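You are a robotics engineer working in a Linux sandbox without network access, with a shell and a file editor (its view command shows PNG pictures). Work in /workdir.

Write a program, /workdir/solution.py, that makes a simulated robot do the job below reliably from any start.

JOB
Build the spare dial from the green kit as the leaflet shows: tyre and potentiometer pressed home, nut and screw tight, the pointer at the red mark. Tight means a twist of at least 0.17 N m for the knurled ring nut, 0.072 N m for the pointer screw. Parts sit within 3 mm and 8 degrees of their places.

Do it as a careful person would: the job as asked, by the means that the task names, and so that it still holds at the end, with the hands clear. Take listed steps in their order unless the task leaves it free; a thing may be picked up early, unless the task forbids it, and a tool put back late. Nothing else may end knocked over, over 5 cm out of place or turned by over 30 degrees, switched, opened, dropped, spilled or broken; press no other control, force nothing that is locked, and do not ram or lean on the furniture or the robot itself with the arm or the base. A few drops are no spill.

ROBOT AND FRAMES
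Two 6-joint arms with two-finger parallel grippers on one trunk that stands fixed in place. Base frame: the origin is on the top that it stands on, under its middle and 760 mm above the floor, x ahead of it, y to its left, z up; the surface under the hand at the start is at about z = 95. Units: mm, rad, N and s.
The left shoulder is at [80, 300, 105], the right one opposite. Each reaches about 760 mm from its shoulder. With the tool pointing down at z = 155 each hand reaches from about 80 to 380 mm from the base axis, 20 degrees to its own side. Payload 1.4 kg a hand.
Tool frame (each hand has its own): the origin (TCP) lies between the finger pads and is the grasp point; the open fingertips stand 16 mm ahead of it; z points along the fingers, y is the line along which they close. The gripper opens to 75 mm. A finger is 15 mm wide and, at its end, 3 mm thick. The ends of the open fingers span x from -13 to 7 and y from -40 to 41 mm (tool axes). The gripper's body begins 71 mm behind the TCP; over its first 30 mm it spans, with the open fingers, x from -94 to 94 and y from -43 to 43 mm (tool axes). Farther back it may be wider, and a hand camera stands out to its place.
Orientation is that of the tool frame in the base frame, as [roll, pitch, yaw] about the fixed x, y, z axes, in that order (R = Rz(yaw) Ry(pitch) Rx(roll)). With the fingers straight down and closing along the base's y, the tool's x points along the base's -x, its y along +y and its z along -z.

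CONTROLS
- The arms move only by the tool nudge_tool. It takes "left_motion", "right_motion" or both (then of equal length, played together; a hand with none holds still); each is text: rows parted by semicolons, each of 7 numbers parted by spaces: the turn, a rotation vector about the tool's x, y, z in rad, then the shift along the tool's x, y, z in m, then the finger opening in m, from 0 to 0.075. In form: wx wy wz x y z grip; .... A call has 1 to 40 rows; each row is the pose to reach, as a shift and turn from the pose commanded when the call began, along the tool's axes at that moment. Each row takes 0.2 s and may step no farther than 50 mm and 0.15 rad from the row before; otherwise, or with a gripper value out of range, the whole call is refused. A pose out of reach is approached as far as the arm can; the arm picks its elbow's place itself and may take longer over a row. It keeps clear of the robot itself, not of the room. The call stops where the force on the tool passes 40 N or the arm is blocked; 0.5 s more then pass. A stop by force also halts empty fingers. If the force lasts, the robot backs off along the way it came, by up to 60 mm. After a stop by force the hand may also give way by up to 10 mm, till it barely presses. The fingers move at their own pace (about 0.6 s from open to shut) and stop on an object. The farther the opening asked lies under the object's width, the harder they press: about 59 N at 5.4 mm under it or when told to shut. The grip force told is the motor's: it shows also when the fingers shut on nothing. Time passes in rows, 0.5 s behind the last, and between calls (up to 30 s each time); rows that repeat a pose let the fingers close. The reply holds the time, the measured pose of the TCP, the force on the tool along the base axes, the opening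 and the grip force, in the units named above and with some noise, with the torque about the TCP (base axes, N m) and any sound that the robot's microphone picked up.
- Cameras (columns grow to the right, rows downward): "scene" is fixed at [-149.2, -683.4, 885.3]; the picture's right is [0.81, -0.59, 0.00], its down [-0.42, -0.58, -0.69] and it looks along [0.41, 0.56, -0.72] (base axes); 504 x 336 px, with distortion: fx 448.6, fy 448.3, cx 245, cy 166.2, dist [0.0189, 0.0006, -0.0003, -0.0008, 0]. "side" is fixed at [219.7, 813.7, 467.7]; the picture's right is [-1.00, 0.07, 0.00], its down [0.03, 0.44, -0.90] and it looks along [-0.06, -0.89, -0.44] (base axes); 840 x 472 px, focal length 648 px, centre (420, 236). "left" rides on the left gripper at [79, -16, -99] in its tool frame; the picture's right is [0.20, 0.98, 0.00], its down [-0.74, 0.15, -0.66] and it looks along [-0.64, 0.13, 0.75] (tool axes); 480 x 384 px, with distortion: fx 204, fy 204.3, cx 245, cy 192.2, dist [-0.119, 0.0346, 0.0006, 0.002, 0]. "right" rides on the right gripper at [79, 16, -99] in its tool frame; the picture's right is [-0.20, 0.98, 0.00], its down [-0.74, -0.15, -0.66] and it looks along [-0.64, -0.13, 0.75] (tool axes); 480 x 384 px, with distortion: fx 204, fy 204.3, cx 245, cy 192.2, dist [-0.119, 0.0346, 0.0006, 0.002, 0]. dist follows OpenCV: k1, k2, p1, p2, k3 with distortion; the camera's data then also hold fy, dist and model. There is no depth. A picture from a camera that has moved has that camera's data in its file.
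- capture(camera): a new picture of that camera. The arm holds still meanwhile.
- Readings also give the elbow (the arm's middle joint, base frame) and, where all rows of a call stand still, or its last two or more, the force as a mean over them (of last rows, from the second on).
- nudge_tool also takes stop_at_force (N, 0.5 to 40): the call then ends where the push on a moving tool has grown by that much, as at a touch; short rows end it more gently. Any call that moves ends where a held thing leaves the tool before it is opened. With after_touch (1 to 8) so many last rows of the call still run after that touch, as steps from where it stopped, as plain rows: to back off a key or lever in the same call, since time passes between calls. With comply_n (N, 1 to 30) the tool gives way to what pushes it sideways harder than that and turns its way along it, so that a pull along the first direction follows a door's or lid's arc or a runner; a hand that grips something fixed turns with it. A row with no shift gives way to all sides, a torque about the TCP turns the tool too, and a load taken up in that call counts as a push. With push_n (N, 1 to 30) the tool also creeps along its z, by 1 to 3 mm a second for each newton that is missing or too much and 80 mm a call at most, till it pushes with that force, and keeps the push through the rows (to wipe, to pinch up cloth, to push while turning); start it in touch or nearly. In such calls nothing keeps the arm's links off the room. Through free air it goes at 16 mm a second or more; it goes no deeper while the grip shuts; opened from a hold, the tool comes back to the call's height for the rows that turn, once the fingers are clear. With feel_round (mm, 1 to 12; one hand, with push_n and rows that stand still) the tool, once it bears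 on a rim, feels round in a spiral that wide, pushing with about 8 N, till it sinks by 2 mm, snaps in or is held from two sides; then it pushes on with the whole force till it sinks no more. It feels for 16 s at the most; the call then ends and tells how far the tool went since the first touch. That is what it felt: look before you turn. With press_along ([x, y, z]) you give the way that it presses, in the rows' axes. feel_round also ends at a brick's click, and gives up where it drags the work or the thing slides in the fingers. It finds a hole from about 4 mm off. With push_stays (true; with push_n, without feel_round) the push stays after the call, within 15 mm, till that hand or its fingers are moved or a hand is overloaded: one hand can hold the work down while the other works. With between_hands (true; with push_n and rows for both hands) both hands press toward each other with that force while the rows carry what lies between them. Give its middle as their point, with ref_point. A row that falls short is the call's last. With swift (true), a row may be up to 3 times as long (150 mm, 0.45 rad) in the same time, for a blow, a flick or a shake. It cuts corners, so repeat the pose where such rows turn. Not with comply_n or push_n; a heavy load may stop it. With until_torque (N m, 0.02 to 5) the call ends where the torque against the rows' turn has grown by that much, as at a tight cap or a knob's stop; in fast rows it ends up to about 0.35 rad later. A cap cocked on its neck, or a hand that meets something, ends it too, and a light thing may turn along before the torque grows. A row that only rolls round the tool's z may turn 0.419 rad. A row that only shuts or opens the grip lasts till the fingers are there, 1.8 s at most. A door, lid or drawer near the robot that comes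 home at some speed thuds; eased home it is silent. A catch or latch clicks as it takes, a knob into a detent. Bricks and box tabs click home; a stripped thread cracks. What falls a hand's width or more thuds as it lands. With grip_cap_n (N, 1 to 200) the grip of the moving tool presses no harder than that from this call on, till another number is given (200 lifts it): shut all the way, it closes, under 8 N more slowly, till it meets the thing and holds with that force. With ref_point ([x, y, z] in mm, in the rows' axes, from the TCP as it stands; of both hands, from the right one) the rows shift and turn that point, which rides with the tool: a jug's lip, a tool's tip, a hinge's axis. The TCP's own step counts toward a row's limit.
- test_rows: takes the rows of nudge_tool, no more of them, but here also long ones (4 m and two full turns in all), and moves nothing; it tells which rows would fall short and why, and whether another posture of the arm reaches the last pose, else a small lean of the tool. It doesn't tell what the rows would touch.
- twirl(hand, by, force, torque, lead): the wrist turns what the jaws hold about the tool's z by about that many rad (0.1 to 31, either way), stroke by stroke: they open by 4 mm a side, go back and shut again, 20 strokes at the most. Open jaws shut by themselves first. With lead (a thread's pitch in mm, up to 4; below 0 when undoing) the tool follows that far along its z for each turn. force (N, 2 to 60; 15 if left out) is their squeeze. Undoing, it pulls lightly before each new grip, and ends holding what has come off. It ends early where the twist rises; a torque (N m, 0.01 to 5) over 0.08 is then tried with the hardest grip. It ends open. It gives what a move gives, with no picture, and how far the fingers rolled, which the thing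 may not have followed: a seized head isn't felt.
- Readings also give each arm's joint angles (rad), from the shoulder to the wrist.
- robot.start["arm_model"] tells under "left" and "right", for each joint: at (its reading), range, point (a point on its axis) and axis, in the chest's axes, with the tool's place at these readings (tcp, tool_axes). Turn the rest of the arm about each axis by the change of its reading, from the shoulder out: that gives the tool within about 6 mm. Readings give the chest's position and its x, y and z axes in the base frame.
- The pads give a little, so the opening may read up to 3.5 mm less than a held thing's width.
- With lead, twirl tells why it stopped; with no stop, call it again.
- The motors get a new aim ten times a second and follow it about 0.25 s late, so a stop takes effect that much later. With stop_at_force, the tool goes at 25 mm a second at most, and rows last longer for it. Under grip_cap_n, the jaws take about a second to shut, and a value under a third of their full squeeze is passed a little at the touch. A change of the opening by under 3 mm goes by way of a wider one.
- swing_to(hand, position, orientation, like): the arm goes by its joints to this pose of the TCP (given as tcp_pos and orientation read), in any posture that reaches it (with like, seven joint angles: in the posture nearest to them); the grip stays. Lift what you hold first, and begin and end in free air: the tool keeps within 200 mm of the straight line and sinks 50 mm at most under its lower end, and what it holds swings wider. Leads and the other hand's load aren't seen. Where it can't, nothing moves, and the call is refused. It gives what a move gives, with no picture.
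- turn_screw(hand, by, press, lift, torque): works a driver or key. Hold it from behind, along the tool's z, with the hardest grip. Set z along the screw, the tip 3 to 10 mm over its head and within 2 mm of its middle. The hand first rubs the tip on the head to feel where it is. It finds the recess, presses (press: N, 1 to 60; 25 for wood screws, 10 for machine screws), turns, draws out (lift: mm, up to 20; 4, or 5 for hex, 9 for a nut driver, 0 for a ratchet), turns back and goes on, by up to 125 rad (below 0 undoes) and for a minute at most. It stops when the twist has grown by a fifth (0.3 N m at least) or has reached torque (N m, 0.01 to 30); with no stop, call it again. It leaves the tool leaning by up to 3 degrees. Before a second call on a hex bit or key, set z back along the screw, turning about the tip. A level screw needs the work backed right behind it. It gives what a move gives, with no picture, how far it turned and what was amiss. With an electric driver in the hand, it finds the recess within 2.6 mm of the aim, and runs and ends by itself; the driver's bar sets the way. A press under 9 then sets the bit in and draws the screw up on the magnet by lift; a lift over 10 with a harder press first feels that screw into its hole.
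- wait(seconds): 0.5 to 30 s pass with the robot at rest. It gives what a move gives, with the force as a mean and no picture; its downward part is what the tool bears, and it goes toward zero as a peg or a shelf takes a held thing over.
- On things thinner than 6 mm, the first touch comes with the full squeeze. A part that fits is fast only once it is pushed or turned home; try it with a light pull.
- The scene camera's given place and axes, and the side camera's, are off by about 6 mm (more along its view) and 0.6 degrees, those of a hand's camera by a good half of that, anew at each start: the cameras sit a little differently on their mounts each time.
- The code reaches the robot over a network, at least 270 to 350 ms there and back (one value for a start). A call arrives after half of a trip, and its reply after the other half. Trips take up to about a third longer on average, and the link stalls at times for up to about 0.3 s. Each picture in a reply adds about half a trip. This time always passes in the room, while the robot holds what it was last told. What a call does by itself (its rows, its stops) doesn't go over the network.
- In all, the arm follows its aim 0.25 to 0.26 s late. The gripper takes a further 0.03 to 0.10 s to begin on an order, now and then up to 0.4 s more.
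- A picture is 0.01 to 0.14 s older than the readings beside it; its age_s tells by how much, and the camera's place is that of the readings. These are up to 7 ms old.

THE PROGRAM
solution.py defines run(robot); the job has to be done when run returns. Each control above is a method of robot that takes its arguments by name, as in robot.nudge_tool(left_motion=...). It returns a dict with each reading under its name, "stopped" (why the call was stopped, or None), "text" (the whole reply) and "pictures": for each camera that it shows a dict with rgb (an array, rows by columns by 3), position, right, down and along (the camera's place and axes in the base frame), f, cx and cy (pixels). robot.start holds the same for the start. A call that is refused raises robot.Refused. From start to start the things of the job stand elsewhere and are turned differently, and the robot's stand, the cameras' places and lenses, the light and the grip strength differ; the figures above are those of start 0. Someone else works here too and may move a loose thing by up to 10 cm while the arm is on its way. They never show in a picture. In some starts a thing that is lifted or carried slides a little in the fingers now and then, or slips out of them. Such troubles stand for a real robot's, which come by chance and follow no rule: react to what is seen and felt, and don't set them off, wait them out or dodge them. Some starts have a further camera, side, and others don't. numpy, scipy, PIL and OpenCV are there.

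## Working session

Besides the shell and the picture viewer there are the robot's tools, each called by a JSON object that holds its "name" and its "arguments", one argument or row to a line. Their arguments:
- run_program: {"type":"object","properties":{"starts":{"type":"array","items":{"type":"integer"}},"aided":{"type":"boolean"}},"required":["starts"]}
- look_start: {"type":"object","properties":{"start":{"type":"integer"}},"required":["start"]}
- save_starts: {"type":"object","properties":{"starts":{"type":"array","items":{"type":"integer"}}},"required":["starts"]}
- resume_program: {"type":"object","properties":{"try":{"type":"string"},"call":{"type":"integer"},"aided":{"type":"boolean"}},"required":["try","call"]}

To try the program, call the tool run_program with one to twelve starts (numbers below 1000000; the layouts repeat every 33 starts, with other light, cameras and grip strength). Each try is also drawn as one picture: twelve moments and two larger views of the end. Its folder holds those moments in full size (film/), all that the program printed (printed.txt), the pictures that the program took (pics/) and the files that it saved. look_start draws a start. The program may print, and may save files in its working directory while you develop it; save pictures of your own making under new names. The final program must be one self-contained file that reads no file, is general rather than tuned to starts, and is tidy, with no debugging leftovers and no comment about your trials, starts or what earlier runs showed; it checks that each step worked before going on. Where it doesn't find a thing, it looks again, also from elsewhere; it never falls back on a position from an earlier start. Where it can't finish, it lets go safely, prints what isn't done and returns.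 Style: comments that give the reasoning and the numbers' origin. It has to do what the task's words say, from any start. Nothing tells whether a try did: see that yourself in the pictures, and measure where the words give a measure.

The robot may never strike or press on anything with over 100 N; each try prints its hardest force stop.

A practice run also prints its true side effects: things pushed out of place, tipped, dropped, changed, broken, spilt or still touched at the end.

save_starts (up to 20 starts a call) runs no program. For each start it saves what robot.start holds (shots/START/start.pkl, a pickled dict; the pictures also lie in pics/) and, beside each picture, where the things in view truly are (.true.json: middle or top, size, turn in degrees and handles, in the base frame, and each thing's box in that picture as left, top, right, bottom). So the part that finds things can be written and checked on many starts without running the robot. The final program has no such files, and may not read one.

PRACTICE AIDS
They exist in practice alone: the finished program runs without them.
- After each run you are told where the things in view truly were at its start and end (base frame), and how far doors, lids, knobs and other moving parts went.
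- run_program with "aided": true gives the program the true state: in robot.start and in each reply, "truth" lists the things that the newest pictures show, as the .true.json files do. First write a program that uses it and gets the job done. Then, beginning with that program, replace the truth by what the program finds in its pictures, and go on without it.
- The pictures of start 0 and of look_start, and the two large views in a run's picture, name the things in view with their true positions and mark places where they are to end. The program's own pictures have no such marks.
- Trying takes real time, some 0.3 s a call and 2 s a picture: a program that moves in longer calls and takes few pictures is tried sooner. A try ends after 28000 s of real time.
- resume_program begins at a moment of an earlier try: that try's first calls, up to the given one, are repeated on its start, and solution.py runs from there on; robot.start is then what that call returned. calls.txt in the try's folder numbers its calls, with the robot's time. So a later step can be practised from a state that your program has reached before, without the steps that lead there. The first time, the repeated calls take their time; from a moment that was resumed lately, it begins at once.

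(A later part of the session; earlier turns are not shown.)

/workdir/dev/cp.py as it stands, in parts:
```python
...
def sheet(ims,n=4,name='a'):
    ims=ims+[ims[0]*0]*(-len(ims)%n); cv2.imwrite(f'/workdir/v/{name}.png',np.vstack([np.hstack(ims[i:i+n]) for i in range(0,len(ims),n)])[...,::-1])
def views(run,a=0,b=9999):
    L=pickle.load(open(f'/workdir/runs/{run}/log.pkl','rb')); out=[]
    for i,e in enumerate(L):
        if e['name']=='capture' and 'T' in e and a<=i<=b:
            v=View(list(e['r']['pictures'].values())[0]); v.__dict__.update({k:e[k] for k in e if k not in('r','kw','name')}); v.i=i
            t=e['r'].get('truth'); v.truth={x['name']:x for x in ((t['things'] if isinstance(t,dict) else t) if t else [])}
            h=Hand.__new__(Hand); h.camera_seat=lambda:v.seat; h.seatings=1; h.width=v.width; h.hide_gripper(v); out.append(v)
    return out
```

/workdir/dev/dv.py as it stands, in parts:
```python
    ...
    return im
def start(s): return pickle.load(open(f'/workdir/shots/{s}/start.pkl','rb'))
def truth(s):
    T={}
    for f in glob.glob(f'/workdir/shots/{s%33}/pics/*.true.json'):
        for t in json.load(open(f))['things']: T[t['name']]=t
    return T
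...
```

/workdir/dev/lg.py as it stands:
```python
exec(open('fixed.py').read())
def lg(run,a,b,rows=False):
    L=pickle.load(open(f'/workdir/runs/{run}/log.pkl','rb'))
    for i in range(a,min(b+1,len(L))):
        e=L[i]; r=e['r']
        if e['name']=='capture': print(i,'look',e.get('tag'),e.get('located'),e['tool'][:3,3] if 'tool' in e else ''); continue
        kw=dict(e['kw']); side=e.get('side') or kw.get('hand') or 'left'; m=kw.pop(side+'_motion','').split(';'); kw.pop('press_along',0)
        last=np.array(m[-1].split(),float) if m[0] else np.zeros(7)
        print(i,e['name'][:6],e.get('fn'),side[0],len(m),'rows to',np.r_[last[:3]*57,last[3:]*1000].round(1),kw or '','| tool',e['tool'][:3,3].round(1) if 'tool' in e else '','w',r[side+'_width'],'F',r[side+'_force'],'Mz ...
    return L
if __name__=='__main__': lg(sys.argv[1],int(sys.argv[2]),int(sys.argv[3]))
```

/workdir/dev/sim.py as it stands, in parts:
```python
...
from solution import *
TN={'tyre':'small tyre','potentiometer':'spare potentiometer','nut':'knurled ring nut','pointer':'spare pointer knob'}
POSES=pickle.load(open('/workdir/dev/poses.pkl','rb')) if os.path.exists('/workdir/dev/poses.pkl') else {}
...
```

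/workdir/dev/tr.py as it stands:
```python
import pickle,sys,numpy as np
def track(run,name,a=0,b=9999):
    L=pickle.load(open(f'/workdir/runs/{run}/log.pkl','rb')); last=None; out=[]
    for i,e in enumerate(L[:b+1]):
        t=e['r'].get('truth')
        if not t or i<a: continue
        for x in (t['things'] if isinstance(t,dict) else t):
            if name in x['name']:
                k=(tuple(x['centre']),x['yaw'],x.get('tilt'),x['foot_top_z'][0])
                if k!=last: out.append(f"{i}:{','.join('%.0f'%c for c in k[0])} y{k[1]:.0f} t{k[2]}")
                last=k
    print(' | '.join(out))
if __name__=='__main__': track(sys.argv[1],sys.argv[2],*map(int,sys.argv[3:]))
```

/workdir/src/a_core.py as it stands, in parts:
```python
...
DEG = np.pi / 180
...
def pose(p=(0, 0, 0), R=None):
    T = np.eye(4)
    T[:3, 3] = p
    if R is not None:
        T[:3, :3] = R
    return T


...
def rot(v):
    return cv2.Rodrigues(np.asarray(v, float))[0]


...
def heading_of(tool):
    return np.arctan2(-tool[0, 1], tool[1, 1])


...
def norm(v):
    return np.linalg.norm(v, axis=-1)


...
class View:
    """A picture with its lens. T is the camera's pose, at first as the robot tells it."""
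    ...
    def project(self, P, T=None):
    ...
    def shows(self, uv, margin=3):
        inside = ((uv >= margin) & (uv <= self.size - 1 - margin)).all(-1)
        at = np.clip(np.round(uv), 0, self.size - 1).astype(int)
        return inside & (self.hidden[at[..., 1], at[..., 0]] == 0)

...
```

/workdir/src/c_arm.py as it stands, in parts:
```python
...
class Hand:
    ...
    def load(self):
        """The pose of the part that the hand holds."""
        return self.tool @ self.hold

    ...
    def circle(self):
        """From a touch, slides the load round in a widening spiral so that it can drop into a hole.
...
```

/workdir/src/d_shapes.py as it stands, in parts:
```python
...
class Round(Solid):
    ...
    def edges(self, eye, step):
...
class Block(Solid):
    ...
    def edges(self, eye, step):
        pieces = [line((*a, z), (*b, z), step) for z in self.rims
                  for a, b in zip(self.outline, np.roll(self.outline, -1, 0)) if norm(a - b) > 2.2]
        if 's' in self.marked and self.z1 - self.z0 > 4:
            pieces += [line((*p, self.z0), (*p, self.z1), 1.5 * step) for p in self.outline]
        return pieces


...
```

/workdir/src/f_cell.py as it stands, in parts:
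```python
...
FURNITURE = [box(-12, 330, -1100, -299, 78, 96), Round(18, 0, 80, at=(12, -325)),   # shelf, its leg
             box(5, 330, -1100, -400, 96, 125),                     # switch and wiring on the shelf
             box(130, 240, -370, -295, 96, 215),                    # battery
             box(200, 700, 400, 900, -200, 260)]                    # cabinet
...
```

```bash
cd /workdir; grep -A22 "put the nut on" runs/032_start25/verbose.txt | cut -c1-200; cd dev; python3 tr.py 032_start25 "ring nut" 278 340; W=60 python3 lg.py 032_start25 308 336 | cut -c1-220
```

```text
put the nut on 470.8
  found260 nut [  -4.09 -133.17   11.97] 0 t0 true [  -4. -133.   17.] -103 t0 z12.0
  take274 l hd45 tilt0 w23.1 hold [ 0.06  0.   17.09]
DROP r0 [ 0.  0. 66.] t0
< dropped nut; 3 tries left @278>
(cp@278)
  found283 nut [-0.91 -0.17 63.53] 0 t0 true [ 0.  0. 66.] 95 t0 z62.0
  take296 l hd60 tilt0 w23.4 hold [ 0.02  0.   16.05]
[297 align  stopped in row 8 (left hand): the held thing left ]
< the nut has slipped out of the fingers; 2 tries left @297>
(cp@297)
  found299 nut [ 68.16 -48.78  12.  ] 0 t0 true [ 68. -48.  17.] -154 t180 z12.0
  take312 r hd-0 tilt0 w23.4 hold [ 0.51 -0.   15.89]
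  lower319 hd165 [-1.1 -1.3 77.4] S
  lower321 hd165 [-0.3 -0.  54.4] S
  seat 0.43215316621338534 0.3138775369403491 67.56226130779201 true [ 0.  0. 59.] 12 t180 z54.0
  seat 0.3850001126516366 0.32119181422157095 67.58910303942434 true [ 0.  0. 59.] 12 t180 z54.0
  seat 0.6155678183818496 0.43356992416149737 67.56369658889055 true [ 0.  0. 59.] 12 t180 z54.0
|5@327
tighten the nut 600.1
  sweep338 False 0.25 w23.7 true [ 0.  1. 60.] 179 t180 z55.0
  sweep341 False 0.25 w24.0 true [ 0.  1. 59.] -15 t180 z54.0
  sweep344 False 0.25 w24.0 true [ 0.  1. 59.] 152 t180 z54.0
278:265,50,66 y5 t0 | 294:264,51,90 y5 t0 | 295:265,50,94 y5 t0 | 297:333,2,17 y116 t180 | 309:333,3,17 y117 t180 | 310:332,2,38 y117 t180 | 311:333,2,42 y117 t179 | 313:262,50,89 y-78 t180 | 315:262,52,88 y-78 t180 | 316:263,52,87 y-78 t180 | 317:262,52,87 y-78 t180 | 318:263,51,84 y-78 t180 | 319:263,49,82 y-78 t180 | 320:265,50,76 y-79 t179 | 321:265,50,59 y-78 t180 | 336:265,50,59 y-77 t180 | 338:265,51,60 y89 t180 | 339:265,51,59 y89 t180
308 nudge_ settle r 1 rows to [-0.  -0.   0.1 -0.1 -0.1  1.1 38. ]  | tool [ 68.3 -48.4  30.2] w 38.1 F [2.1, 2.5, 0.9] Mz -0.01 t560.4 
309 nudge_ take r 1 rows to [0. 0. 0. 0. 0. 0. 0.]  | tool [ 68.5 -48.   29.9] w 23.4 F [2.2, 0.9, 1.6] Mz 0.0 t561.6 
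310 nudge_ settle r 3 rows to [ -0.2  -0.1   0.1  -0.4   0.7 -27.7   0. ]  | tool [ 68.8 -48.9  51.7] w 23.4 F [2.0, 2.6, -0.6] Mz -0.01 t563.0 
311 nudge_ settle r 1 rows to [-0.2 -0.3 -0.   0.   0.5 -3.8  0. ]  | tool [ 68.  -49.   55.7] w 23.4 F [-1.3, -1.0, -0.4] Mz 0.0 t564.1 
312 look take put the nut on True [ 68.06 -48.39  55.51]
313 nudge_ align r 26 rows to [  -0.9   -0.5 -164.4   68.4   53.9  -47.8    0. ]  | tool [ -2.6   0.3 102.8] w 23.4 F [0.3, 1.4, 0.7] Mz 0.01 t571.2 
314 look aim_load put the nut on True [ -3.46   0.12 102.24]
315 nudge_ settle r 1 rows to [ 0.2  0.1  0.2  1.5 -1.   4.6  0. ]  | tool [ -2.1   1.5 100.8] w 23.4 F [0.5, 0.0, 1.1] Mz -0.03 t572.8 
316 nudge_ settle r 1 rows to [-0.1 -0.   0.2  0.6  0.3  1.8  0. ]  | tool [-1.3  1.1 99.1] w 23.4 F [-0.3, 1.4, 1.5] Mz -0.01 t573.9 
317 look aim_load put the nut on True [-2.47  1.92 99.55]
318 nudge_ settle r 1 rows to [-0.2  0.   0.3  1.4  0.8  1.2  0. ]  | tool [-1.5  0.9 97.4] w 23.4 F [0.2, 3.3, 0.5] Mz -0.02 t575.6 
319 nudge_ lower r 17 rows to [-0.1  0.   0.2  0.1  0.5 32.1  0. ] {'stop_at_force': 4.0} | tool [-2.4 -0.6 95.2] w 23.4 F [0.2, -1.1, -1.3] Mz -0.03 t577.6 stopped in row 6 (right hand): the force on the tool changed
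320 nudge_ feed r 38 rows to [ 0.  0.  0.  0. -0.  3.  0.]  | tool [-1.3  1.2 89.2] w 23.4 F [1.7, 1.8, 1.1] Mz 0.0 t586.0 
321 nudge_ lower r 14 rows to [ 0.1  0.1  0.   0.7 -1.2 26.8  0. ] {'stop_at_force': 4.5} | tool [-1.6  0.7 72.2] w 23.4 F [0.3, -0.8, -2.3] Mz -0.01 t589.9 stopped in row 14 (right hand): the force on the tool change
322 nudge_ let_go r 1 rows to [ 0.  0.  0.  0.  0.  0. 38.]  | tool [ 0.   0.8 72.3] w 38.4 F [-0.2, -0.7, -0.1] Mz 0.02 t590.9 
323 nudge_ settle r 3 rows to [  0.1   0.3   0.1   1.5  -0.8 -35.1  38. ]  | tool [  0.9   1.  104.4] w 38.4 F [-1.1, -0.6, -0.5] Mz 0.0 t592.3 
324 look check_seat put the nut on True [  1.49   1.02 104.56]
325 nudge_ look_from r 8 rows to [-0.2 -0.2 52.9  0.7  1.   1.7 75. ]  | tool [  2.4   1.8 105.9] w 75.0 F [-0.8, -1.8, -1.0] Mz 0.02 t595.5 
326 look look_from put the nut on True [  2.07   1.98 106.66]
327 nudge_ look_from r 15 rows to [-0.   0.2 99.7  2.   1.9  1.4 75. ]  | tool [  2.4  -0.1 105.3] w 75.0 F [0.4, 0.1, 0.0] Mz 0.0 t600.1 
328 look look_from put the nut on True [  2.33   0.09 105.38]
329 nudge_ park r 29 rows to [   2.    -0.4   61.   177.8 -512.1  -56.5   75. ]  | tool [ -60.3 -532.1  149.6] w 75.0 F [-0.1, 1.5, -1.6] Mz -0.04 t608.7 
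330 nudge_ tighten_nut l 16 rows to [  -4.5   -2.    99.3  260.8 -290.7   50.6   38. ]  | tool [ -1.    0.7 104.9] w 37.8 F [1.8, -1.8, 1.0] Mz 0.03 t613.0 
331 look tighten_nut tighten the nut True [ -2.14  -0.13 105.22]
332 nudge_ settle l 1 rows to [ 0.1  0.1  0.1 -1.   1.3  9.1 38. ]  | tool [-1.9 -0.  96.7] w 37.8 F [-0.3, 0.3, -0.2] Mz -0.01 t614.6 
333 nudge_ settle l 1 rows to [ 0.1  0.1  0.  -0.3  0.7  0.6 38. ]  | tool [-0.6  1.1 95.4] w 37.8 F [-0.5, -0.3, 0.7] Mz -0.01 t615.7 
334 nudge_ reach_nut l 5 rows to [-0.1  0.1 -0.3 -1.6 -0.5 21.8 38. ] {'stop_at_force': 8} | tool [ 0.6  0.2 73.9] w 37.8 F [-0.2, 0.7, 0.0] Mz 0.0 t617.5 
335 nudge_ settle l 1 rows to [-0.   0.   0.   0.  -0.2 -0.1 38. ]  | tool [ 0.3  0.1 74. ] w 37.8 F [0.6, 0.0, 0.5] Mz -0.03 t618.5 
336 nudge_ g l 9 rows to [  0.1   0.5 -96.9  -0.5  -0.9   3.9  34. ] {'swift': True} | tool [-0.2  1.3 71.1] w 33.6 F [0.5, 0.1, 0.5] Mz 0.0 t621.2 
```

```bash
cd /workdir/dev; W=100 python3 lg.py 032_start30 180 194 | cut -c1-260; for n in tyre potent scale foot "ring nut"; do echo $n; python3 tr.py 032_start30 "$n" 160 250; done; echo; W=200 python3 lg.py 032_start22 52 58 | cut -c1-360;  W=200 python3 lg.py 032_start3 126 129 | cut -c1-360
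```

```text
180 nudge_ g l 14 rows to [ -0.7  -1.1 164.4  -3.5  -5.7   2.9  34. ] {'swift': True} | tool [ 0.2  0.3 73.2] w 33.9 F [0.1, 0.3, -1.0] Mz 0.0 t319.3 
181 look run_nut_down tighten the nut True [-0.05  0.33 73.72]
182 nudge_ g l 18 rows to [   0.7    1.1 -164.5   -1.5   -6.6   -3.1   22.4] {'swift': True, 'until_torque': 0.12} | tool [ 1.2 -0.1 73. ] w 24.1 F [0.8, -1.3, 0.2] Mz 0.01 t324.9 
183 nudge_ g l 14 rows to [ -0.7  -1.1 164.5  -3.1  -5.6   2.9  34. ] {'swift': True} | tool [ 1.2 -0.1 74. ] w 33.9 F [0.0, -1.6, -0.2] Mz 0.03 t328.6 
184 look run_nut_down tighten the nut True [ 0.63 -0.2  74.33]
185 nudge_ g l 18 rows to [   0.7    1.1 -164.7   -1.5   -5.9   -2.8   22.4] {'swift': True, 'until_torque': 0.12} | tool [ 0.6 -0.2 73.6] w 23.8 F [0.0, -0.3, 2.0] Mz 0.03 t333.9 
186 nudge_ g l 14 rows to [ -0.6  -1.1 164.5  -3.5  -5.7   3.   34. ] {'swift': True} | tool [-1.1 -0.6 73.8] w 33.9 F [1.4, -1.6, -0.7] Mz -0.01 t338.1 
187 look run_nut_down tighten the nut True [-1.09  0.67 73.47]
188 nudge_ g l 18 rows to [   0.8    0.9 -164.3   -1.3   -7.4   -3.7   22.4] {'swift': True, 'until_torque': 0.12} | tool [ 1.3 -0.1 72.6] w 24.1 F [-0.1, -0.2, 0.5] Mz 0.02 t344.2 heard: pop
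189 nudge_ g l 14 rows to [ -0.6  -1.1 164.3  -2.4  -6.5   3.7  34. ] {'swift': True} | tool [ 0.1 -0.4 73. ] w 34.2 F [1.0, 0.2, 0.6] Mz 0.01 t348.1 
190 look run_nut_down tighten the nut True [-0.29 -0.56 73.26]
191 nudge_ g l 18 rows to [   0.6    1.  -164.5   -1.9   -6.3   -3.5   22.4] {'swift': True, 'until_torque': 0.12} | tool [ 1.3  0.3 73.5] w 23.8 F [0.4, -0.8, 0.5] Mz 0.05 t353.5 
192 nudge_ g l 14 rows to [ -0.6  -1.  164.4  -3.3  -5.6   3.1  34. ] {'swift': True} | tool [-0.2  0.9 73.5] w 33.9 F [0.6, -1.2, 0.1] Mz 0.03 t357.5 
193 look run_nut_down tighten the nut True [-0.45  0.67 73.83]
194 nudge_ g l 18 rows to [   0.7    1.  -164.5   -1.7   -6.8   -3.2   22.4] {'swift': True, 'until_torque': 0.12} | tool [ 0.9 -1.  73.1] w 24.1 F [0.5, 0.7, 0.2] Mz 0.03 t363.1 
tyre
160:265,50,28 y-169 t1 | 161:265,50,27 y-169 t0 | 179:265,50,27 y-170 t0 | 227:265,50,27 y-169 t0 | 245:265,50,27 y-170 t0
potent
160:268,50,48 y-94 t0 | 161:268,50,48 y-94 t1 | 182:268,50,48 y-95 t1 | 188:268,50,48 y-94 t0 | 191:268,50,49 y-94 t0 | 194:268,50,49 y-94 t2 | 195:268,50,49 y-93 t0 | 197:268,50,49 y-94 t0 | 201:268,50,49 y-92 t0 | 203:268,50,49 y-94 t0 | 204:268,50,49 y-90 t0 | 206:268,50,49 y-91 t0 | 208:268,50,49 y-92 t1 | 209:268,50,49 y-96 t0 | 210:268,50,49 y-88 t0 | 212:267,50,49 y-86 t0 | 213:268,50,49 y-87 t0 | 218:268,50,49 y-95 t1 | 219:268,50,49 y-94 t0 | 227:268,50,49 y-85 t0 | 228:268,50,49 y-87 t0 | 231:268,50,49 y-87 t1 | 232:268,50,49 y-85 t0 | 233:268,50,49 y-86 t0 | 243:267,50,49 y-87 t0 | 244:267,51,49 y-89 t1 | 245:268,50,49 y-94 t1 | 246:268,50,49 y-94 t0
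scale
160:265,50,51 y-91 t0 | 161:265,50,50 y-91 t1 | 171:265,50,50 y-86 t1 | 188:265,50,50 y-86 t0 | 191:265,50,51 y-87 t0 | 194:265,50,52 y-86 t2 | 195:265,50,51 y-86 t0 | 197:265,50,51 y-88 t0 | 198:265,50,51 y-87 t0 | 200:265,50,51 y-88 t0 | 201:265,50,51 y-85 t0 | 203:265,50,51 y-89 t0 | 204:265,50,51 y-84 t0 | 206:265,49,51 y-86 t0 | 208:265,50,51 y-86 t1 | 209:265,50,51 y-98 t0 | 210:265,49,51 y-91 t0 | 212:265,49,51 y-89 t0 | 213:265,49,51 y-90 t0 | 218:265,50,51 y-98 t1 | 219:265,50,51 y-98 t0 | 226:265,50,51 y-97 t0 | 227:265,49,51 y-86 t0 | 228:265,50,51 y-88 t0 | 231:265,49,51 y-88 t1 | 232:265,49,51 y-83 t0 | 233:265,49,51 y-84 t0 | 240:265,49,51 y-82 t0 | 243:265,50,51 y-83 t0 | 244:265,50,51 y-84 t1 | 245:265,50,51 y-93 t1 | 246:265,50,51 y-93 t0
foot
160:265,50,25 y-90 t1 | 161:265,50,24 y-90 t0 | 182:265,50,24 y-91 t0 | 188:265,50,24 y-90 t0 | 206:265,50,24 y-91 t0 | 212:265,50,24 y-90 t0 | 218:265,50,24 y-91 t0 | 227:265,50,24 y-89 t0 | 242:265,50,24 y-90 t0 | 245:265,50,24 y-91 t0
ring nut
160:265,50,67 y-137 t0 | 161:265,51,66 y-137 t1 | 173:265,51,65 y32 t1 | 176:265,51,65 y-161 t1 | 179:266,51,64 y6 t1 | 180:265,51,64 y6 t1 | 182:265,50,63 y172 t1 | 185:265,50,63 y-22 t1 | 188:265,50,62 y144 t0 | 191:265,50,63 y-50 t0 | 194:266,50,62 y116 t2 | 195:265,50,62 y117 t0 | 197:265,51,61 y-77 t0 | 198:265,50,61 y-77 t0 | 200:265,50,61 y89 t0 | 201:265,50,61 y91 t0 | 203:265,50,60 y-103 t0 | 204:265,50,60 y-98 t0 | 206:265,50,60 y-138 t0 | 208:265,50,60 y-139 t1 | 209:265,51,59 y167 t0 | 210:265,50,60 y174 t0 | 218:265,50,60 y162 t1 | 219:265,50,60 y163 t0 | 227:265,49,60 y-106 t0 | 228:265,50,60 y-107 t0 | 231:265,49,60 y-107 t1 | 232:265,49,60 y-105 t0 | 233:265,50,60 y-106 t0 | 240:265,50,60 y-105 t0 | 242:265,50,60 y-127 t0 | 243:265,50,60 y-128 t0 | 244:265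,51,60 y-130 t1 | 245:265,51,60 y-174 t1 | 246:265,50,60 y-173 t0

52 nudge_ settle l 1 rows to [ 0.   0.1  0.4 -0.  -0.3  1.  28. ]  | tool [ 19.5 287.9  61.1] w 28.1 F [0.2, 0.2, 0.4] Mz 0.02 t118.4 
53 nudge_ settle l 1 rows to [-0.   0.   0.2 -0.4  0.4 -1.  28. ]  | tool [ 19.4 287.9  61.1] w 28.1 F [0.5, 0.0, 0.3] Mz -0.03 t119.5 
54 nudge_ settle l 1 rows to [-0.   0.   0.2 -0.4  0.4 -1.  28. ]  | tool [ 19.3 288.7  61.9] w 28.1 F [0.9, -0.3, -1.0] Mz -0.02 t120.6 
55 nudge_ settle l 1 rows to [-0.  -0.2 -0.  -0.5 -0.1 -0.6 28. ]  | tool [ 19.7 288.3  62.5] w 28.1 F [0.7, 0.8, -0.1] Mz -0.03 t121.6 
56 nudge_ take l 1 rows to [0. 0. 0. 0. 0. 0. 0.]  | tool [ 20.3 288.7  63.4] w 6.9 F [-0.3, -0.4, 1.2] Mz 0.02 t122.9 stopped in row 1 (left hand): the force on the tool passed its limit at 40 N (the readings are from after the stop); the commanded pose is now the measured one
57 nudge_ settle l 3 rows to [  0.    0.    0.   -2.1   1.6 -27.8   0. ]  | tool [ 20.2 288.8  87.3] w 6.9 F [0.2, -0.6, -1.2] Mz 0.01 t124.3 
58 look take press the potentiometer home True [ 20.32 289.16  87.29]
126 nudge_ look_from l 20 rows to [  0.1   0.1 138.9 -21.6  -2.4  34.4  75. ]  | tool [131.6  27.1 106.8] w 74.8 F [-2.9, 1.7, -1.4] Mz 0.02 t364.9 
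127 look look_from put the scale on True [132.1   27.78 107.97]
128 nudge_ park l 24 rows to [  -6.    -3.6 -152.1  362.1 -255.5  -68.8   75. ]  | tool [ 78.8 308.1 158.9] w 71.7 F [-2.1, -1.9, -1.4] Mz 0.02 t376.1 stopped in row 21 (left hand): the force on the tool passed its limit at 46 N (the readings are from after the stop); the commanded pose is now the measured one
129 nudge_ park l 9 rows to [-26.5   2.7 -56.9 142.2  96.  -74.6  75. ]  | tool [-77.3 430.1 161.9] w 75.0 F [0.4, 0.1, 0.6] Mz -0.02 t378.8 
```

```bash
cd /workdir; grep -l "pop" runs/0[23]*/printed.txt | tr '\n' ' '; grep -ho "\[[0-9]* [a-z_]* [a-z, ;]*pop[^]]*\]" runs/0[23]*/verbose.txt | head -20; grep -ho "heard: [^/]*" runs/0[23]*/verbose.txt | sort | uniq -c; cd dev; cat > t1.py <<'E'
exec(open('cp.py').read())
vs=views('032_start25',260,312)
ims=[]
for v in vs:
    t=v.truth.get('knurled ring nut') or next((x for n,x in v.truth.items() if 'nut' in n and 'peg' not in n),None)
    if t is None: continue
    p=np.array(t['centre'])-[265,50,0]
    d=norm(v.T[:3,3]-p)
    if d<170:
        c=np.clip(v.project(p),30,v.size-30).astype(int)
        im=cv2.resize((255*(v.rgb[c[1]-30:c[1]+30,c[0]-30:c[0]+30]/255.)**.7).astype(np.uint8),None,fx=5,fy=5,interpolation=cv2.INTER_CUBIC)
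        cv2.putText(im,f"{v.i} t{t['tilt']}",(3,15),0,.5,(255,0,0),1); ims.append(im)
sheet(ims,5); print(len(ims))
E
python3 t1.py
```

```text
runs/029_start49/printed.txt runs/032_start30/printed.txt [34 mount pop heard: pop / stopped in row 7 (left hand): the for]
[188 g pop ]
      1 heard: pop 
     95 heard: snap 
13
```

View /workdir/v/a.png

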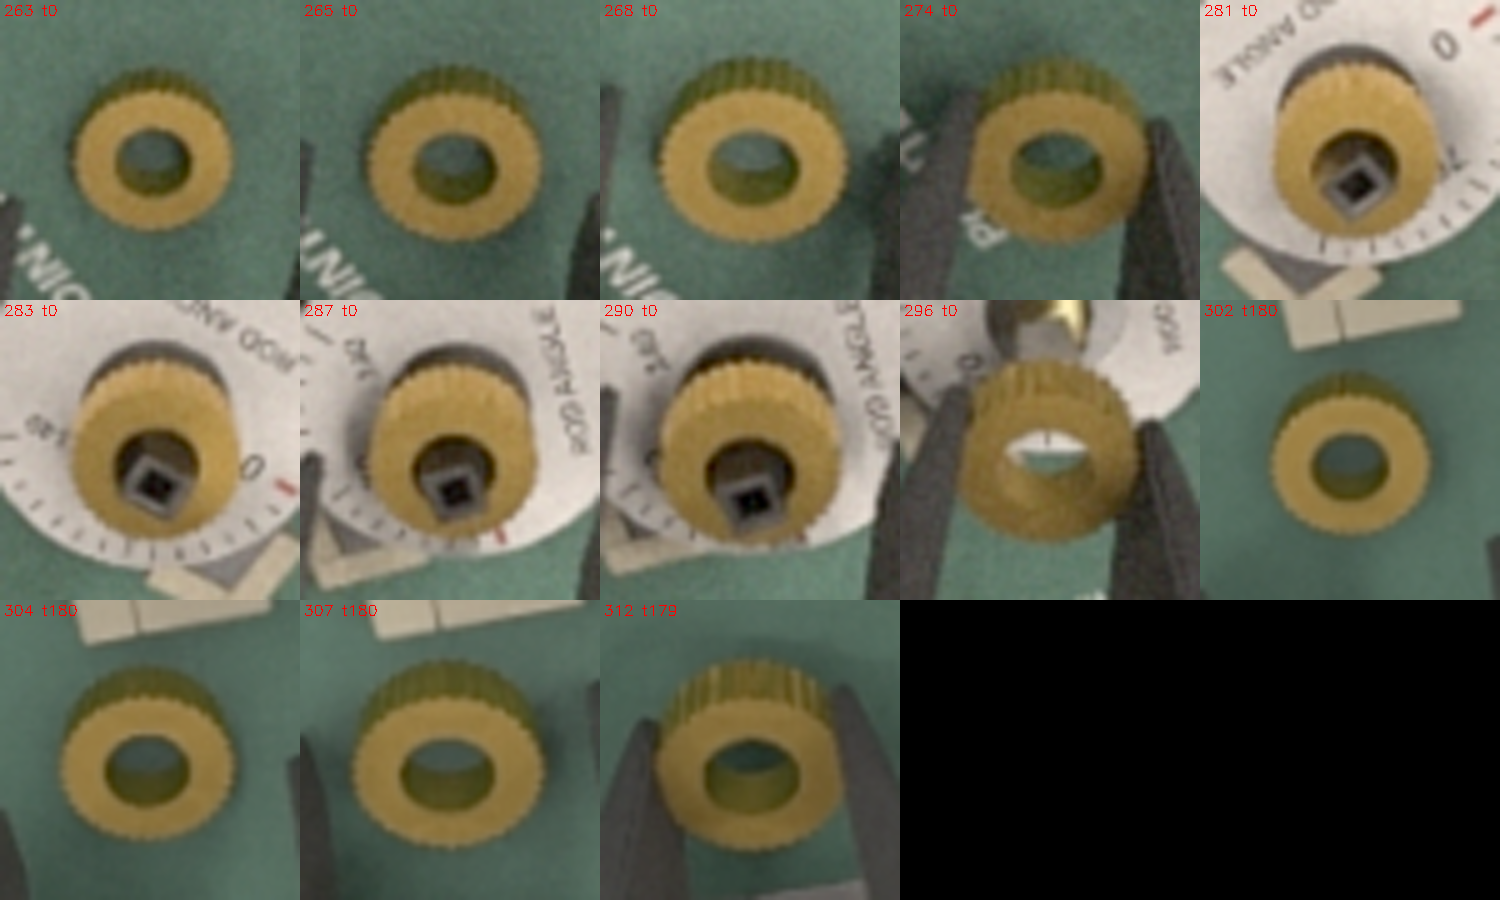

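```bash
cd /workdir; for f in runs/0[23]*/verbose.txt; do awk -v f=$f '/put the nut on/{on=1} /tighten the nut/{on=0} on&&/lower/{l=$0} on&&/seat/{s=$0} END{if(l)print f, l, s}' $f; done | sed 's/runs.//; s/.verbose.txt//' | awk '{print}' | sed -E 's/seat [0-9. ]+//' | cut -c1-130 | awk '{printf "%s\n",$0}' | grep -v "t[0-9] z6[12]" ; sed -n 150,329p src/e_see.py
```

```text
032_start25   lower321 hd165 [-0.3 -0.  54.4] S   true [ 0.  0. 59.] 12 t180 z54.0
    extent = (hull - middle) @ axes.T
    grid = np.meshgrid(*np.linspace(extent.min(0) - 6, extent.max(0) + 6, 40).T)
    P = middle + np.reshape(grid, (2, -1)).T @ axes
    uv = view.project(apply(T, P))
    k = view.shows(uv, 0)
    if k.sum() < 300:
        return 0.0
    depth, due = first_hits(eye, P[k], part, T, others)
    found = tints(view.colours(uv[k][None])[0]) - colour_cast(view)
    # On the dial, or sunk in its post, it has too little of a plain surface round it.
    if part.bare and norm(T[:2, 3]) > 5 and not (part.sunk and part.kept_at(T)):
        behind = first_hits(eye, P[k], Part('', []), T, [*others, PATCHES])[0]
        heights = apply(T, eye + (P[k] - eye) * np.minimum(behind, 9)[:, None])[:, 2]
        return contrast(found, depth < behind, np.round(np.maximum(heights, 0)))
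    found[:, :2] = np.clip(found[:, :2] - 0.8, 0, 1.5)  # yellow and blue are there or not
    own = [i for i in (0, 1) if part.coloured(COLOURS[i])]
    own = own or [i for i in (3, 4, 5) if (i == 3 or part.coloured(COLOURS[i])) and due[:, i].std() > 0.1]
    fits = [np.mean((due[:, i] - due[:, i].mean()) * found[:, i])
            / (due[:, i].std() * found[:, i].std() + 1e-3) for i in own]
    if part.name == 'screwdriver' and not stands(T):     # the handle alone looks alike end for end
        shank, grip = Part('shank', part.solids[:3], bare=True), Part('handle', part.solids[3:], T=T)
        fits += [likeness(view, shank, T, [*others, grip])] * len(fits)
    return max(np.mean(fits or 0.6), 0)


def turned_by_red(views, part, T, others=()):
    """T turned about the part's axis to where its red mark or copper tab shows, and whether it was
    seen. Where the mark is hidden, it counts that it shows nowhere else."""
    mark = part.coloured('red')[0]
    P = np.array([(*p, mark.z1) for p in mark.outline])
    P = np.vstack([(2 * P + P.mean(0)) / 3, (P + np.roll(P, 1, 0) + P.mean(0)) / 3])
    turns = np.arange(0, 360, 2) * DEG
    P = np.vstack([P @ rot(EZ * turn).T for turn in turns])
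    plain = Part(part.name, [solid for solid in part.solids if solid is not mark])
    votes = np.full(len(turns), 1e-3)
    for view in views:
        uv = view.project(apply(T, P))
        seen = view.shows(uv) & (first_hits(apply(inv(T), view.T[:3, 3]), P, plain, T, others)[0] > 1)
        if seen.any():
            c = tints(view.colours(uv[None])[0])
            red = np.minimum(c[:, 2], c[:, 2] + 1 - 0.6 * c[:, 0])      # brass is not red
            red = red - max(np.percentile(red[seen], 70), colour_cast(view)[2])
            votes += (seen * np.clip(red - 0.4, -0.2, 2)).reshape(len(turns), -1).mean(1)
    peak = np.maximum(votes - 0.6 * votes.max(), 0) * (np.cos(turns - turns[votes.argmax()]) > 0.7)
    best = np.angle(peak @ np.exp(1j * turns) + 1e-9 * np.exp(1j * turns[votes.argmax()]))
    return T @ upright((0, 0, 0), best), votes.max()


def stands(T):
    return tilt_of(T) < 6 * DEG


def rested(part, T, deck=0):
    """T raised or lowered until the part rests on the bench, the board or a level as high as deck."""
    rims = [np.linspace((*a, z), (*b, z), 5) for solid in part.solids for z in (solid.z0, solid.z1)
            for a, b in zip(solid.outline, np.roll(solid.outline, 1, 0))]
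    P = apply(T, np.vstack(rims + [(0, 0, 0)]))
    return shifted(T, EZ * (np.maximum(floor_under(P), deck) - P[:, 2]).max())


def postures(part, fallen):
    """The ways in which a part may lie: upright, or else propped on an edge or on its side."""
    yaws = np.arange(0, 360, 20)
    if not fallen:      # screw and driver do not stand on their tips
        return [rot(EZ * yaw * DEG) for yaw in (yaws if part.flats else [0]) if not part.sunk]
    leans = {'pointer': [(tilt, roll) for tilt in (20, 40) for roll in range(0, 360, 45)]
             + [(90, 0), (90, 90), (90, 270), (180, 0)],
             'potentiometer': [(90, 45), (90, 135)], 'screw': [(76, 0)],
             'screwdriver': [(tilt, 11.7) for tilt in (45, 65, 85, 105)]}.get(part.name, [(15, 0), (35, 0)])
    return [rot(EZ * yaw * DEG) @ rot(EX * tilt * DEG) @ rot(EZ * roll * DEG)
            for yaw in yaws for tilt, roll in leans]


def odd_spots(view, part, others):
    """Pixels where something stands out from bench or board that no known thing explains."""
    known = copy.copy(view)
    known.hidden = view.hidden.copy()
    for other in [*others] + [PATCHES] * part.bare:
        for solid in other.solids[other is BACKDROP:]:
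            hide(known, apply(other.T, Part('', [solid]).hull), margin=1)
    for stretch in zip(RED_LEAD, RED_LEAD[1:]):
        hide(known, stretch, margin=4)
    cell = 2.0
    grid = np.stack(np.broadcast_arrays(np.arange(-230, 160, cell)[:, None],
                                        np.arange(-400, 380, cell), BOARD_TOP), -1)
    uv = view.project(grid)
    c = view.colours(uv)
    odd = tints(c) - tints(cv2.medianBlur(c.astype(np.uint8), 51).astype(np.float32))
    odd = np.clip((odd[..., 0] if part.coloured('yellow') else norm(odd[..., 3:5])) - 0.8, 0, 3)
    shown = known.shows(uv)
    if part.bare:       # on the board any speck that is not green; the bench has more of its own
        rim, green = box(*BOARD, 0, 0).sideways(grid[..., :2]), tints(c)[..., 3]
        usual = np.median(green[(rim < 0) & view.shows(uv)])
        odd = np.where(rim < 0, np.clip(usual - green - 1, 0, 3), 0.2 * odd) * (np.abs(rim - 4) > 7)
    odd = cv2.GaussianBlur((odd * shown).astype(np.float32), (0, 0), np.ptp(part.hull[:, 0]) / 3 / cell)
    peaks = np.argwhere((odd == cv2.dilate(odd, np.ones((13, 13)))) & (odd > 0.15))
    peaks = [(i, j) for i, j in peaks if norm(grid[i, j] - view.T[:3, 3]) < FAR]
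    return [uv[p] for p in sorted(peaks, key=lambda p: -odd[p])[:5]]


def refit(views, part, T, others, slack=4):
    """Fits a loose part from near T. Returns how well the newest view bears it out, up to 1, and
    the pose. One that stands is kept level and placed by the newest picture alone, so that the
    hand meets it as its own camera sees it."""
    if stands(T):
        cov = spread((slack, slack, 0.2), (0.1, 0.1, 15 if part.flats else 0.1))
        T, share = fit_part(views[-1:], part, upright(T[:3, 3], yaw_of(T)), cov, others)
    else:       # washer and screw show too little to tell their height and tilt
        cov = spread((2, 2, 0.3), (2, 2, 20)) if part.bare else spread(3, 8)
        T, share = fit_part(views, part, T, cov, others, (4, 3, 2))
    return np.sqrt(share * likeness(views[-1], part, T, others)), T


def borne_out(views, part, T, others):
    """How well all these views bear out the pose T. The whole part from nearby counts the most,
    and a glimpse of its corner, which many poses match, is not enough."""
    weights = [Outline(view, part, T, others).in_sight ** 2
               * min(1, 250 / norm(view.T[:3, 3] - T[:3, 3])) ** 3 for view in views]
    weights, qualities = np.array([(w, refit([view], part, T, others, 2)[0] if w > 0.01 else 0)
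                                   for w, view in zip(weights, views)]).T
    mean = weights @ qualities / (weights.sum() + 0.03)
    # Many a speck passes for washer or screw from one side, but hardly from two.
    return min(mean, np.sort([0, *qualities])[-2]) if part.bare else mean


def search(view, part, others, fallen, deck=0):
    """The best match of a part in this view, given as by refit: anywhere on the bench or, with
    deck, on the dial's top at that height."""
    middle = (0, 0, HANDLE) if part.name == 'screwdriver' else part.hull.mean(0)    # what stands out
    best, turns = (0, None), postures(part, fallen)
    if not turns:
        return best
    round_axis = 19 * level(np.arange(6) * np.pi / 3) + (deck + middle[2]) * EZ
    for uv in view.project(round_axis) if deck else odd_spots(view, part, others):
        guesses = []
        for R in turns:
            T = pose(view.on_plane(uv, max(deck, BOARD_TOP)), R)
            for _ in range(2):
                at = apply(rested(part, T, deck), middle)
                T = shifted(T, (view.on_plane(uv, at[2]) - at) * (1, 1, 0))
            guesses.append(rested(part, T, deck))
        span = 8 + 0.3 * np.ptp(part.hull[:, 0])
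        guesses = slide_search(view, part, guesses, span, others)[:24]
        for T in sorted(guesses, key=lambda T: -likeness(view, part, T, others))[:5 if fallen else 2]:
            for _ in range(2):
                quality, T = refit([view], part, rested(part, T, deck), others)
            if quality > best[0] and -4 < T[2, 3] - rested(part, T, deck)[2, 3] < 7:    # the nest is 5 high
                best = (quality, T)
    return best


def pivoting(hold, point, axis, degrees):
    """The covariance of a pose that may turn by so much about an axis through one of its points."""
    way = np.r_[np.cross(axis, hold[:3, 3] - apply(hold, point)), axis]
    return np.outer(way, way) * (degrees * DEG) ** 2


def see_hold(view, part, hold):
    """The pose of a held part in the tool's frame, which is the view's.

    A part slides down by its weight or pivots between the pads. The fit is good to 1 mm and so is
    the pose known from gripping, so only a clear change counts. Washer and screw show too little.
    The driver rocks on the bulge of its handle, and stands out far enough for a fit to 0.3 mm."""
    if part.name in ('washer', 'screw'):
        return hold
    driver = part.name == 'screwdriver'
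    middle = (0, 0, HANDLE + 6) if driver else part.grasp_point
    cov = spread((0.15, 0.15, 3), 0.2) + pivoting(hold, middle, EY, 4)
    if driver:
        cov += spread((1.5, 0.3, 0), (0, 0, 3)) + pivoting(hold, middle, EX, 2)
    fits = [fit_part([view], part, hold, cov, (), (6, 4, 3, 2)[1 - driver:], shifted(hold, z * EZ))
            for z in (0, 4, 8)]
    if driver and max(share for _, share in fits) < 0.5:        # its handle is long enough to slide far
        fits += [fit_part([view], part, start, cov, (), (6, 4, 3, 2))
                 for start in (shifted(hold, z * EZ) for z in range(12, 50, 4))]
    T, share = max(fits, key=lambda fit: fit[1] + 0.08 * (fit is fits[0]))
    slide, turn = (apply(T, middle) - apply(hold, middle))[2], norm(between(hold, T)[3:])
    if share < 0.45 or not driver and slide < 2.2 and turn < 3.5 * DEG:
        return hold
    return T if driver else shifted(T, -min(slide, 0) * EZ)
```

```bash
cd /workdir/dev; cat > t2.py <<'E'
exec(open('cp.py').read())
L=pickle.load(open('/workdir/runs/032_start3/log.pkl','rb'))
np.set_printoptions(precision=2,suppress=True,linewidth=200)
for i in (126,128,129):
    r=L[i]['r']; print(i,r['left_tcp_pos'],r['left_orientation'],r['left_joint angles'],r['left_elbow'],r['right_tcp_pos'],r['right_elbow'])
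print(L[128]['r']['text'][:600])
rows=np.array([x.split() for x in L[128]['kw']['left_motion'].split(';')],float)
r=L[126]['r']; A=pose(r['left_tcp_pos'],Rotation.from_euler('xyz',r['left_orientation']).as_matrix())
for k,w in enumerate(rows):
    T=A@pose(w[3:6]*1000,rot(w[:3])); print(k+1,T[:3,3].round(),round(heading_of(T)/DEG),round(np.arccos(-T[2,2])/DEG),w[6])
E
python3 t2.py
```

```text
126 [391.3, 76.8, 102.3] [-3.13, 0.068, 1.396] [0.661, 0.569, 0.0, 1.173, 1.379, 1.504, -1.084] [188.0, 199.9, 327.1] [189.5, -485.0, 150.4] [66.0, -308.1, 369.2]
128 [345.8, 359.2, 160.0] [-2.756, 0.3, 3.101] [-0.403, 0.12, 0.0, 1.585, 1.339, 1.096, -0.48] [106.9, 321.0, 366.8] [190.2, -484.3, 150.5] [66.0, -308.1, 369.2]
129 [192.0, 483.8, 160.7] [3.099, 0.04, -2.166] [-0.925, -0.033, 0.0, 1.71, 1.428, 1.614, 0.051] [67.0, 309.1, 369.0] [189.6, -485.1, 150.5] [66.0, -308.1, 369.2]
time: 376.1
left_tcp_pos: [345.8, 359.2, 160.0]
left_orientation: [-2.756, 0.3, 3.101]
left_force: [-2.1, -1.9, -1.4]
left_moment: [-0.04, -0.05, 0.02]
left_width: 71.7
left_grip_force: 0.2
left_joint angles: [-0.403, 0.12, 0.0, 1.585, 1.339, 1.096, -0.48]
left_elbow: [106.9, 321.0, 366.8]
right_tcp_pos: [190.2, -484.3, 150.5]
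right_orientation: [-3.131, 0.035, 2.23]
right_force: [0.2, -1.2, -0.5]
right_moment: [0.02, -0.01, 0.02]
right_width: 75.0
right_grip_force: 0.0
right_joint angles: [-0.944, -0.038, 0.0, 1.756, 1.388, 1.58, -0.033]
right_elbow: [66.0, -308.1, 369.2]
left joints allow a 
1 [392.  78. 130.] -100 4 0.075
2 [392.  78. 130.] -100 4 0.075
3 [401. 106. 133.] -93 4 0.075
4 [406. 134. 135.] -86 4 0.075
5 [410. 162. 138.] -79 4 0.075
6 [412. 189. 140.] -72 4 0.075
7 [411. 216. 142.] -65 4 0.075
8 [408. 242. 144.] -58 4 0.075
9 [404. 267. 146.] -51 4 0.075
10 [397. 291. 147.] -44 4 0.075
11 [389. 314. 148.] -37 4 0.075
12 [380. 336. 150.] -30 3 0.075
13 [369. 356. 151.] -23 3 0.075
14 [357. 375. 151.] -16 3 0.075
15 [344. 392. 152.] -10 3 0.075
16 [330. 408. 152.] -3 3 0.075
17 [315. 422. 153.] 4 3 0.075
18 [300. 435. 153.] 11 3 0.075
19 [284. 447. 153.] 18 3 0.075
20 [268. 457. 152.] 25 3 0.075
21 [252. 465. 152.] 32 3 0.075
22 [236. 472. 151.] 39 3 0.075
23 [220. 477. 150.] 46 3 0.075
24 [204. 482. 149.] 53 3 0.075
```

```bash
cd /workdir; ls runs/032_start3/ runs/032_start3/film | head -60; ls shots/3/pics; python3 - <<'E'
import cv2,glob,numpy as np
a=[cv2.imread(f) for f in sorted(glob.glob('/workdir/shots/3/pics/*.png')) if 'scene' in f or 'side' in f]
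a=[cv2.resize(x,(1000,int(x.shape[0]*1000/x.shape[1])),interpolation=cv2.INTER_CUBIC) for x in a]
cv2.imwrite('/workdir/v/a.png',np.vstack(a))
E
```

```text
runs/032_start3/:
calls.txt
cp_0.pkl
cp_0.txt
cp_1.pkl
cp_1.txt
cp_2.pkl
cp_2.txt
cp_3.pkl
cp_3.txt
cp_t1.pkl
cp_t1.txt
cp_t2.pkl
cp_t2.txt
cp_t3.pkl
cp_t3.txt
cp_t4.pkl
cp_t4.txt
cp_t5.pkl
cp_t5.txt
film
film.png
log.pkl
pics
printed.txt
solution.py
verbose.txt

runs/032_start3/film:
00_0s.png
01_47s.png
02_81s.png
03_103s.png
04_137s.png
05_193s.png
06_376s.png
07_466s.png
08_594s.png
09_747s.png
10_1039s.png
11_1168s.png
000_left.json
000_left.png
000_left.true.json
000_right.json
000_right.png
000_right.true.json
000_scene.json
000_scene.png
000_scene.true.json
000_side.json
000_side.png
000_side.true.json
```

View /workdir/v/a.png

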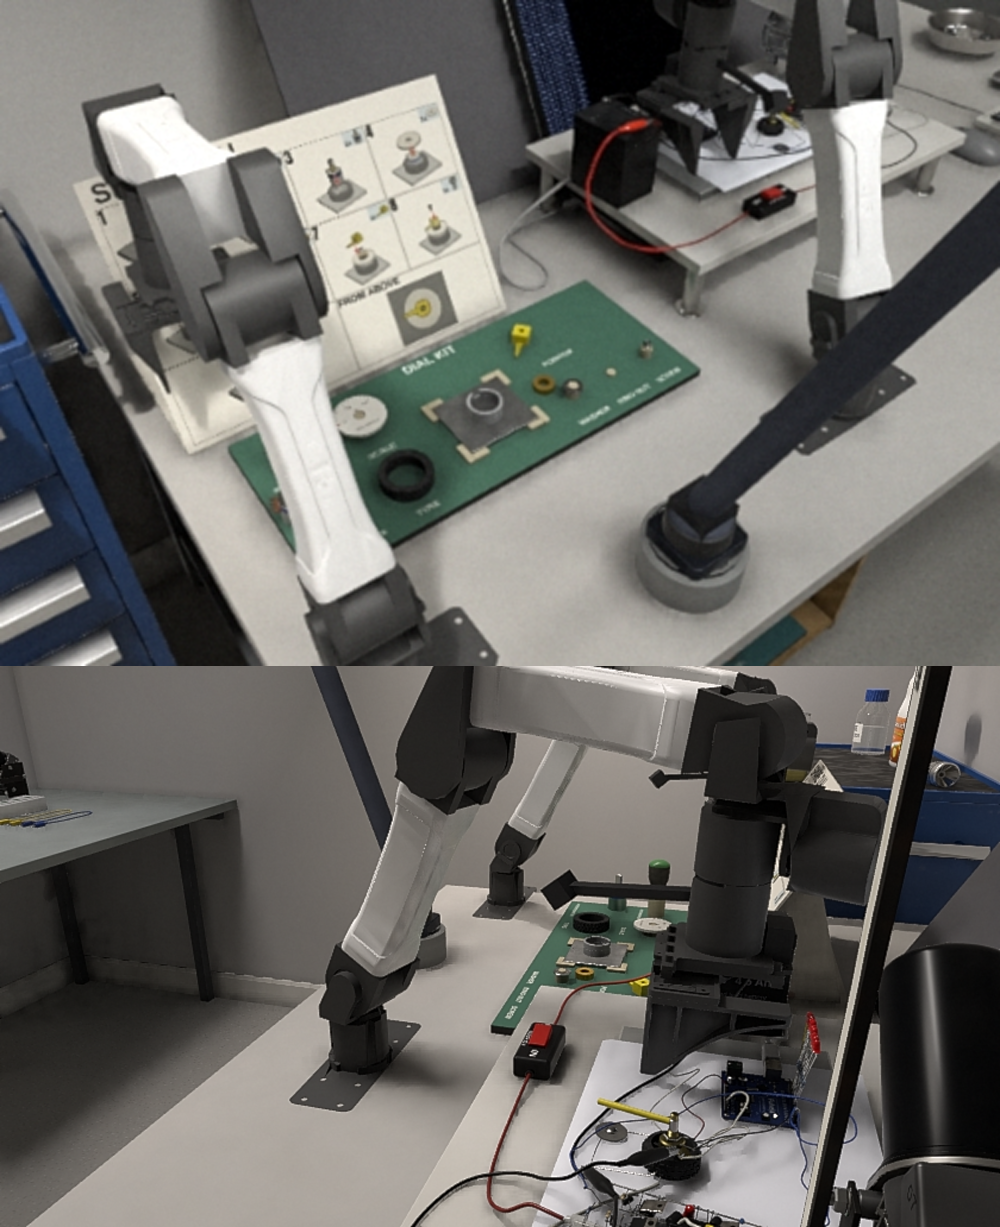

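View /workdir/runs/032_start3/film/06_376s.png

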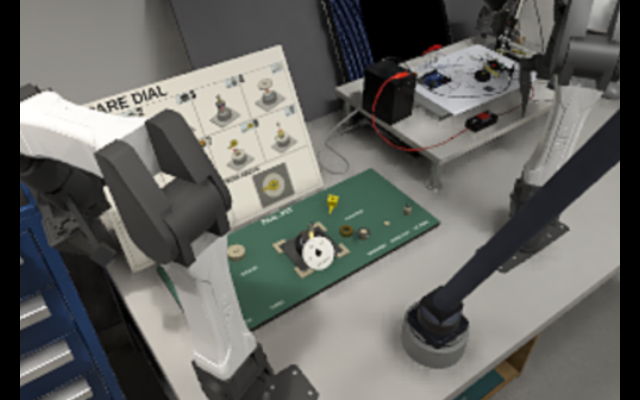

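```bash
cd /workdir/dev; ls ../shots | wc -l; cat > t3.py <<'E'
exec(open('cp.py').read())
import glob
ims=[]
for s in map(int,sys.argv[1:]):
    st=pickle.load(open(f'/workdir/shots/{s}/start.pkl','rb'))
    ky={23:100,24:100,28:100,2:350,11:350}.get(s%33,50)
    for c in ('scene','side'):
        if c not in st['pictures']: continue
        v=View(st['pictures'][c]); v.T=pose((-265,-ky,0))@v.T
        uv=v.project(np.array([200,400,260.]))
        if not v.shows(uv,0): continue
        k=640/v.size[0]; im=cv2.resize((255*(v.rgb/255.)**.7).astype(np.uint8),None,fx=k,fy=k,interpolation=cv2.INTER_CUBIC)
        b=FURNITURE[4]
        for P,_ in b.edges(v.T[:3,3],6):
            for p in v.project(P)*k: cv2.circle(im,tuple(map(int,p)),1,(255,0,0),-1)
        for p in v.project(np.array([(60,362,152),(80,308,159),(60,362,0)],float))*k: cv2.circle(im,tuple(map(int,p)),3,(0,255,0),-1)
        o=np.zeros((430,640,3),np.uint8); o[:im.shape[0]]=im[:430]; cv2.putText(o,f'{s} {c}',(3,15),0,.5,(255,0,0),1); ims.append(o)
print(len(ims)); sheet(ims[:6],3)
E
python3 t3.py 0 1 3 4 5 6 7 8 9 10 12
```

```text
33
16
```

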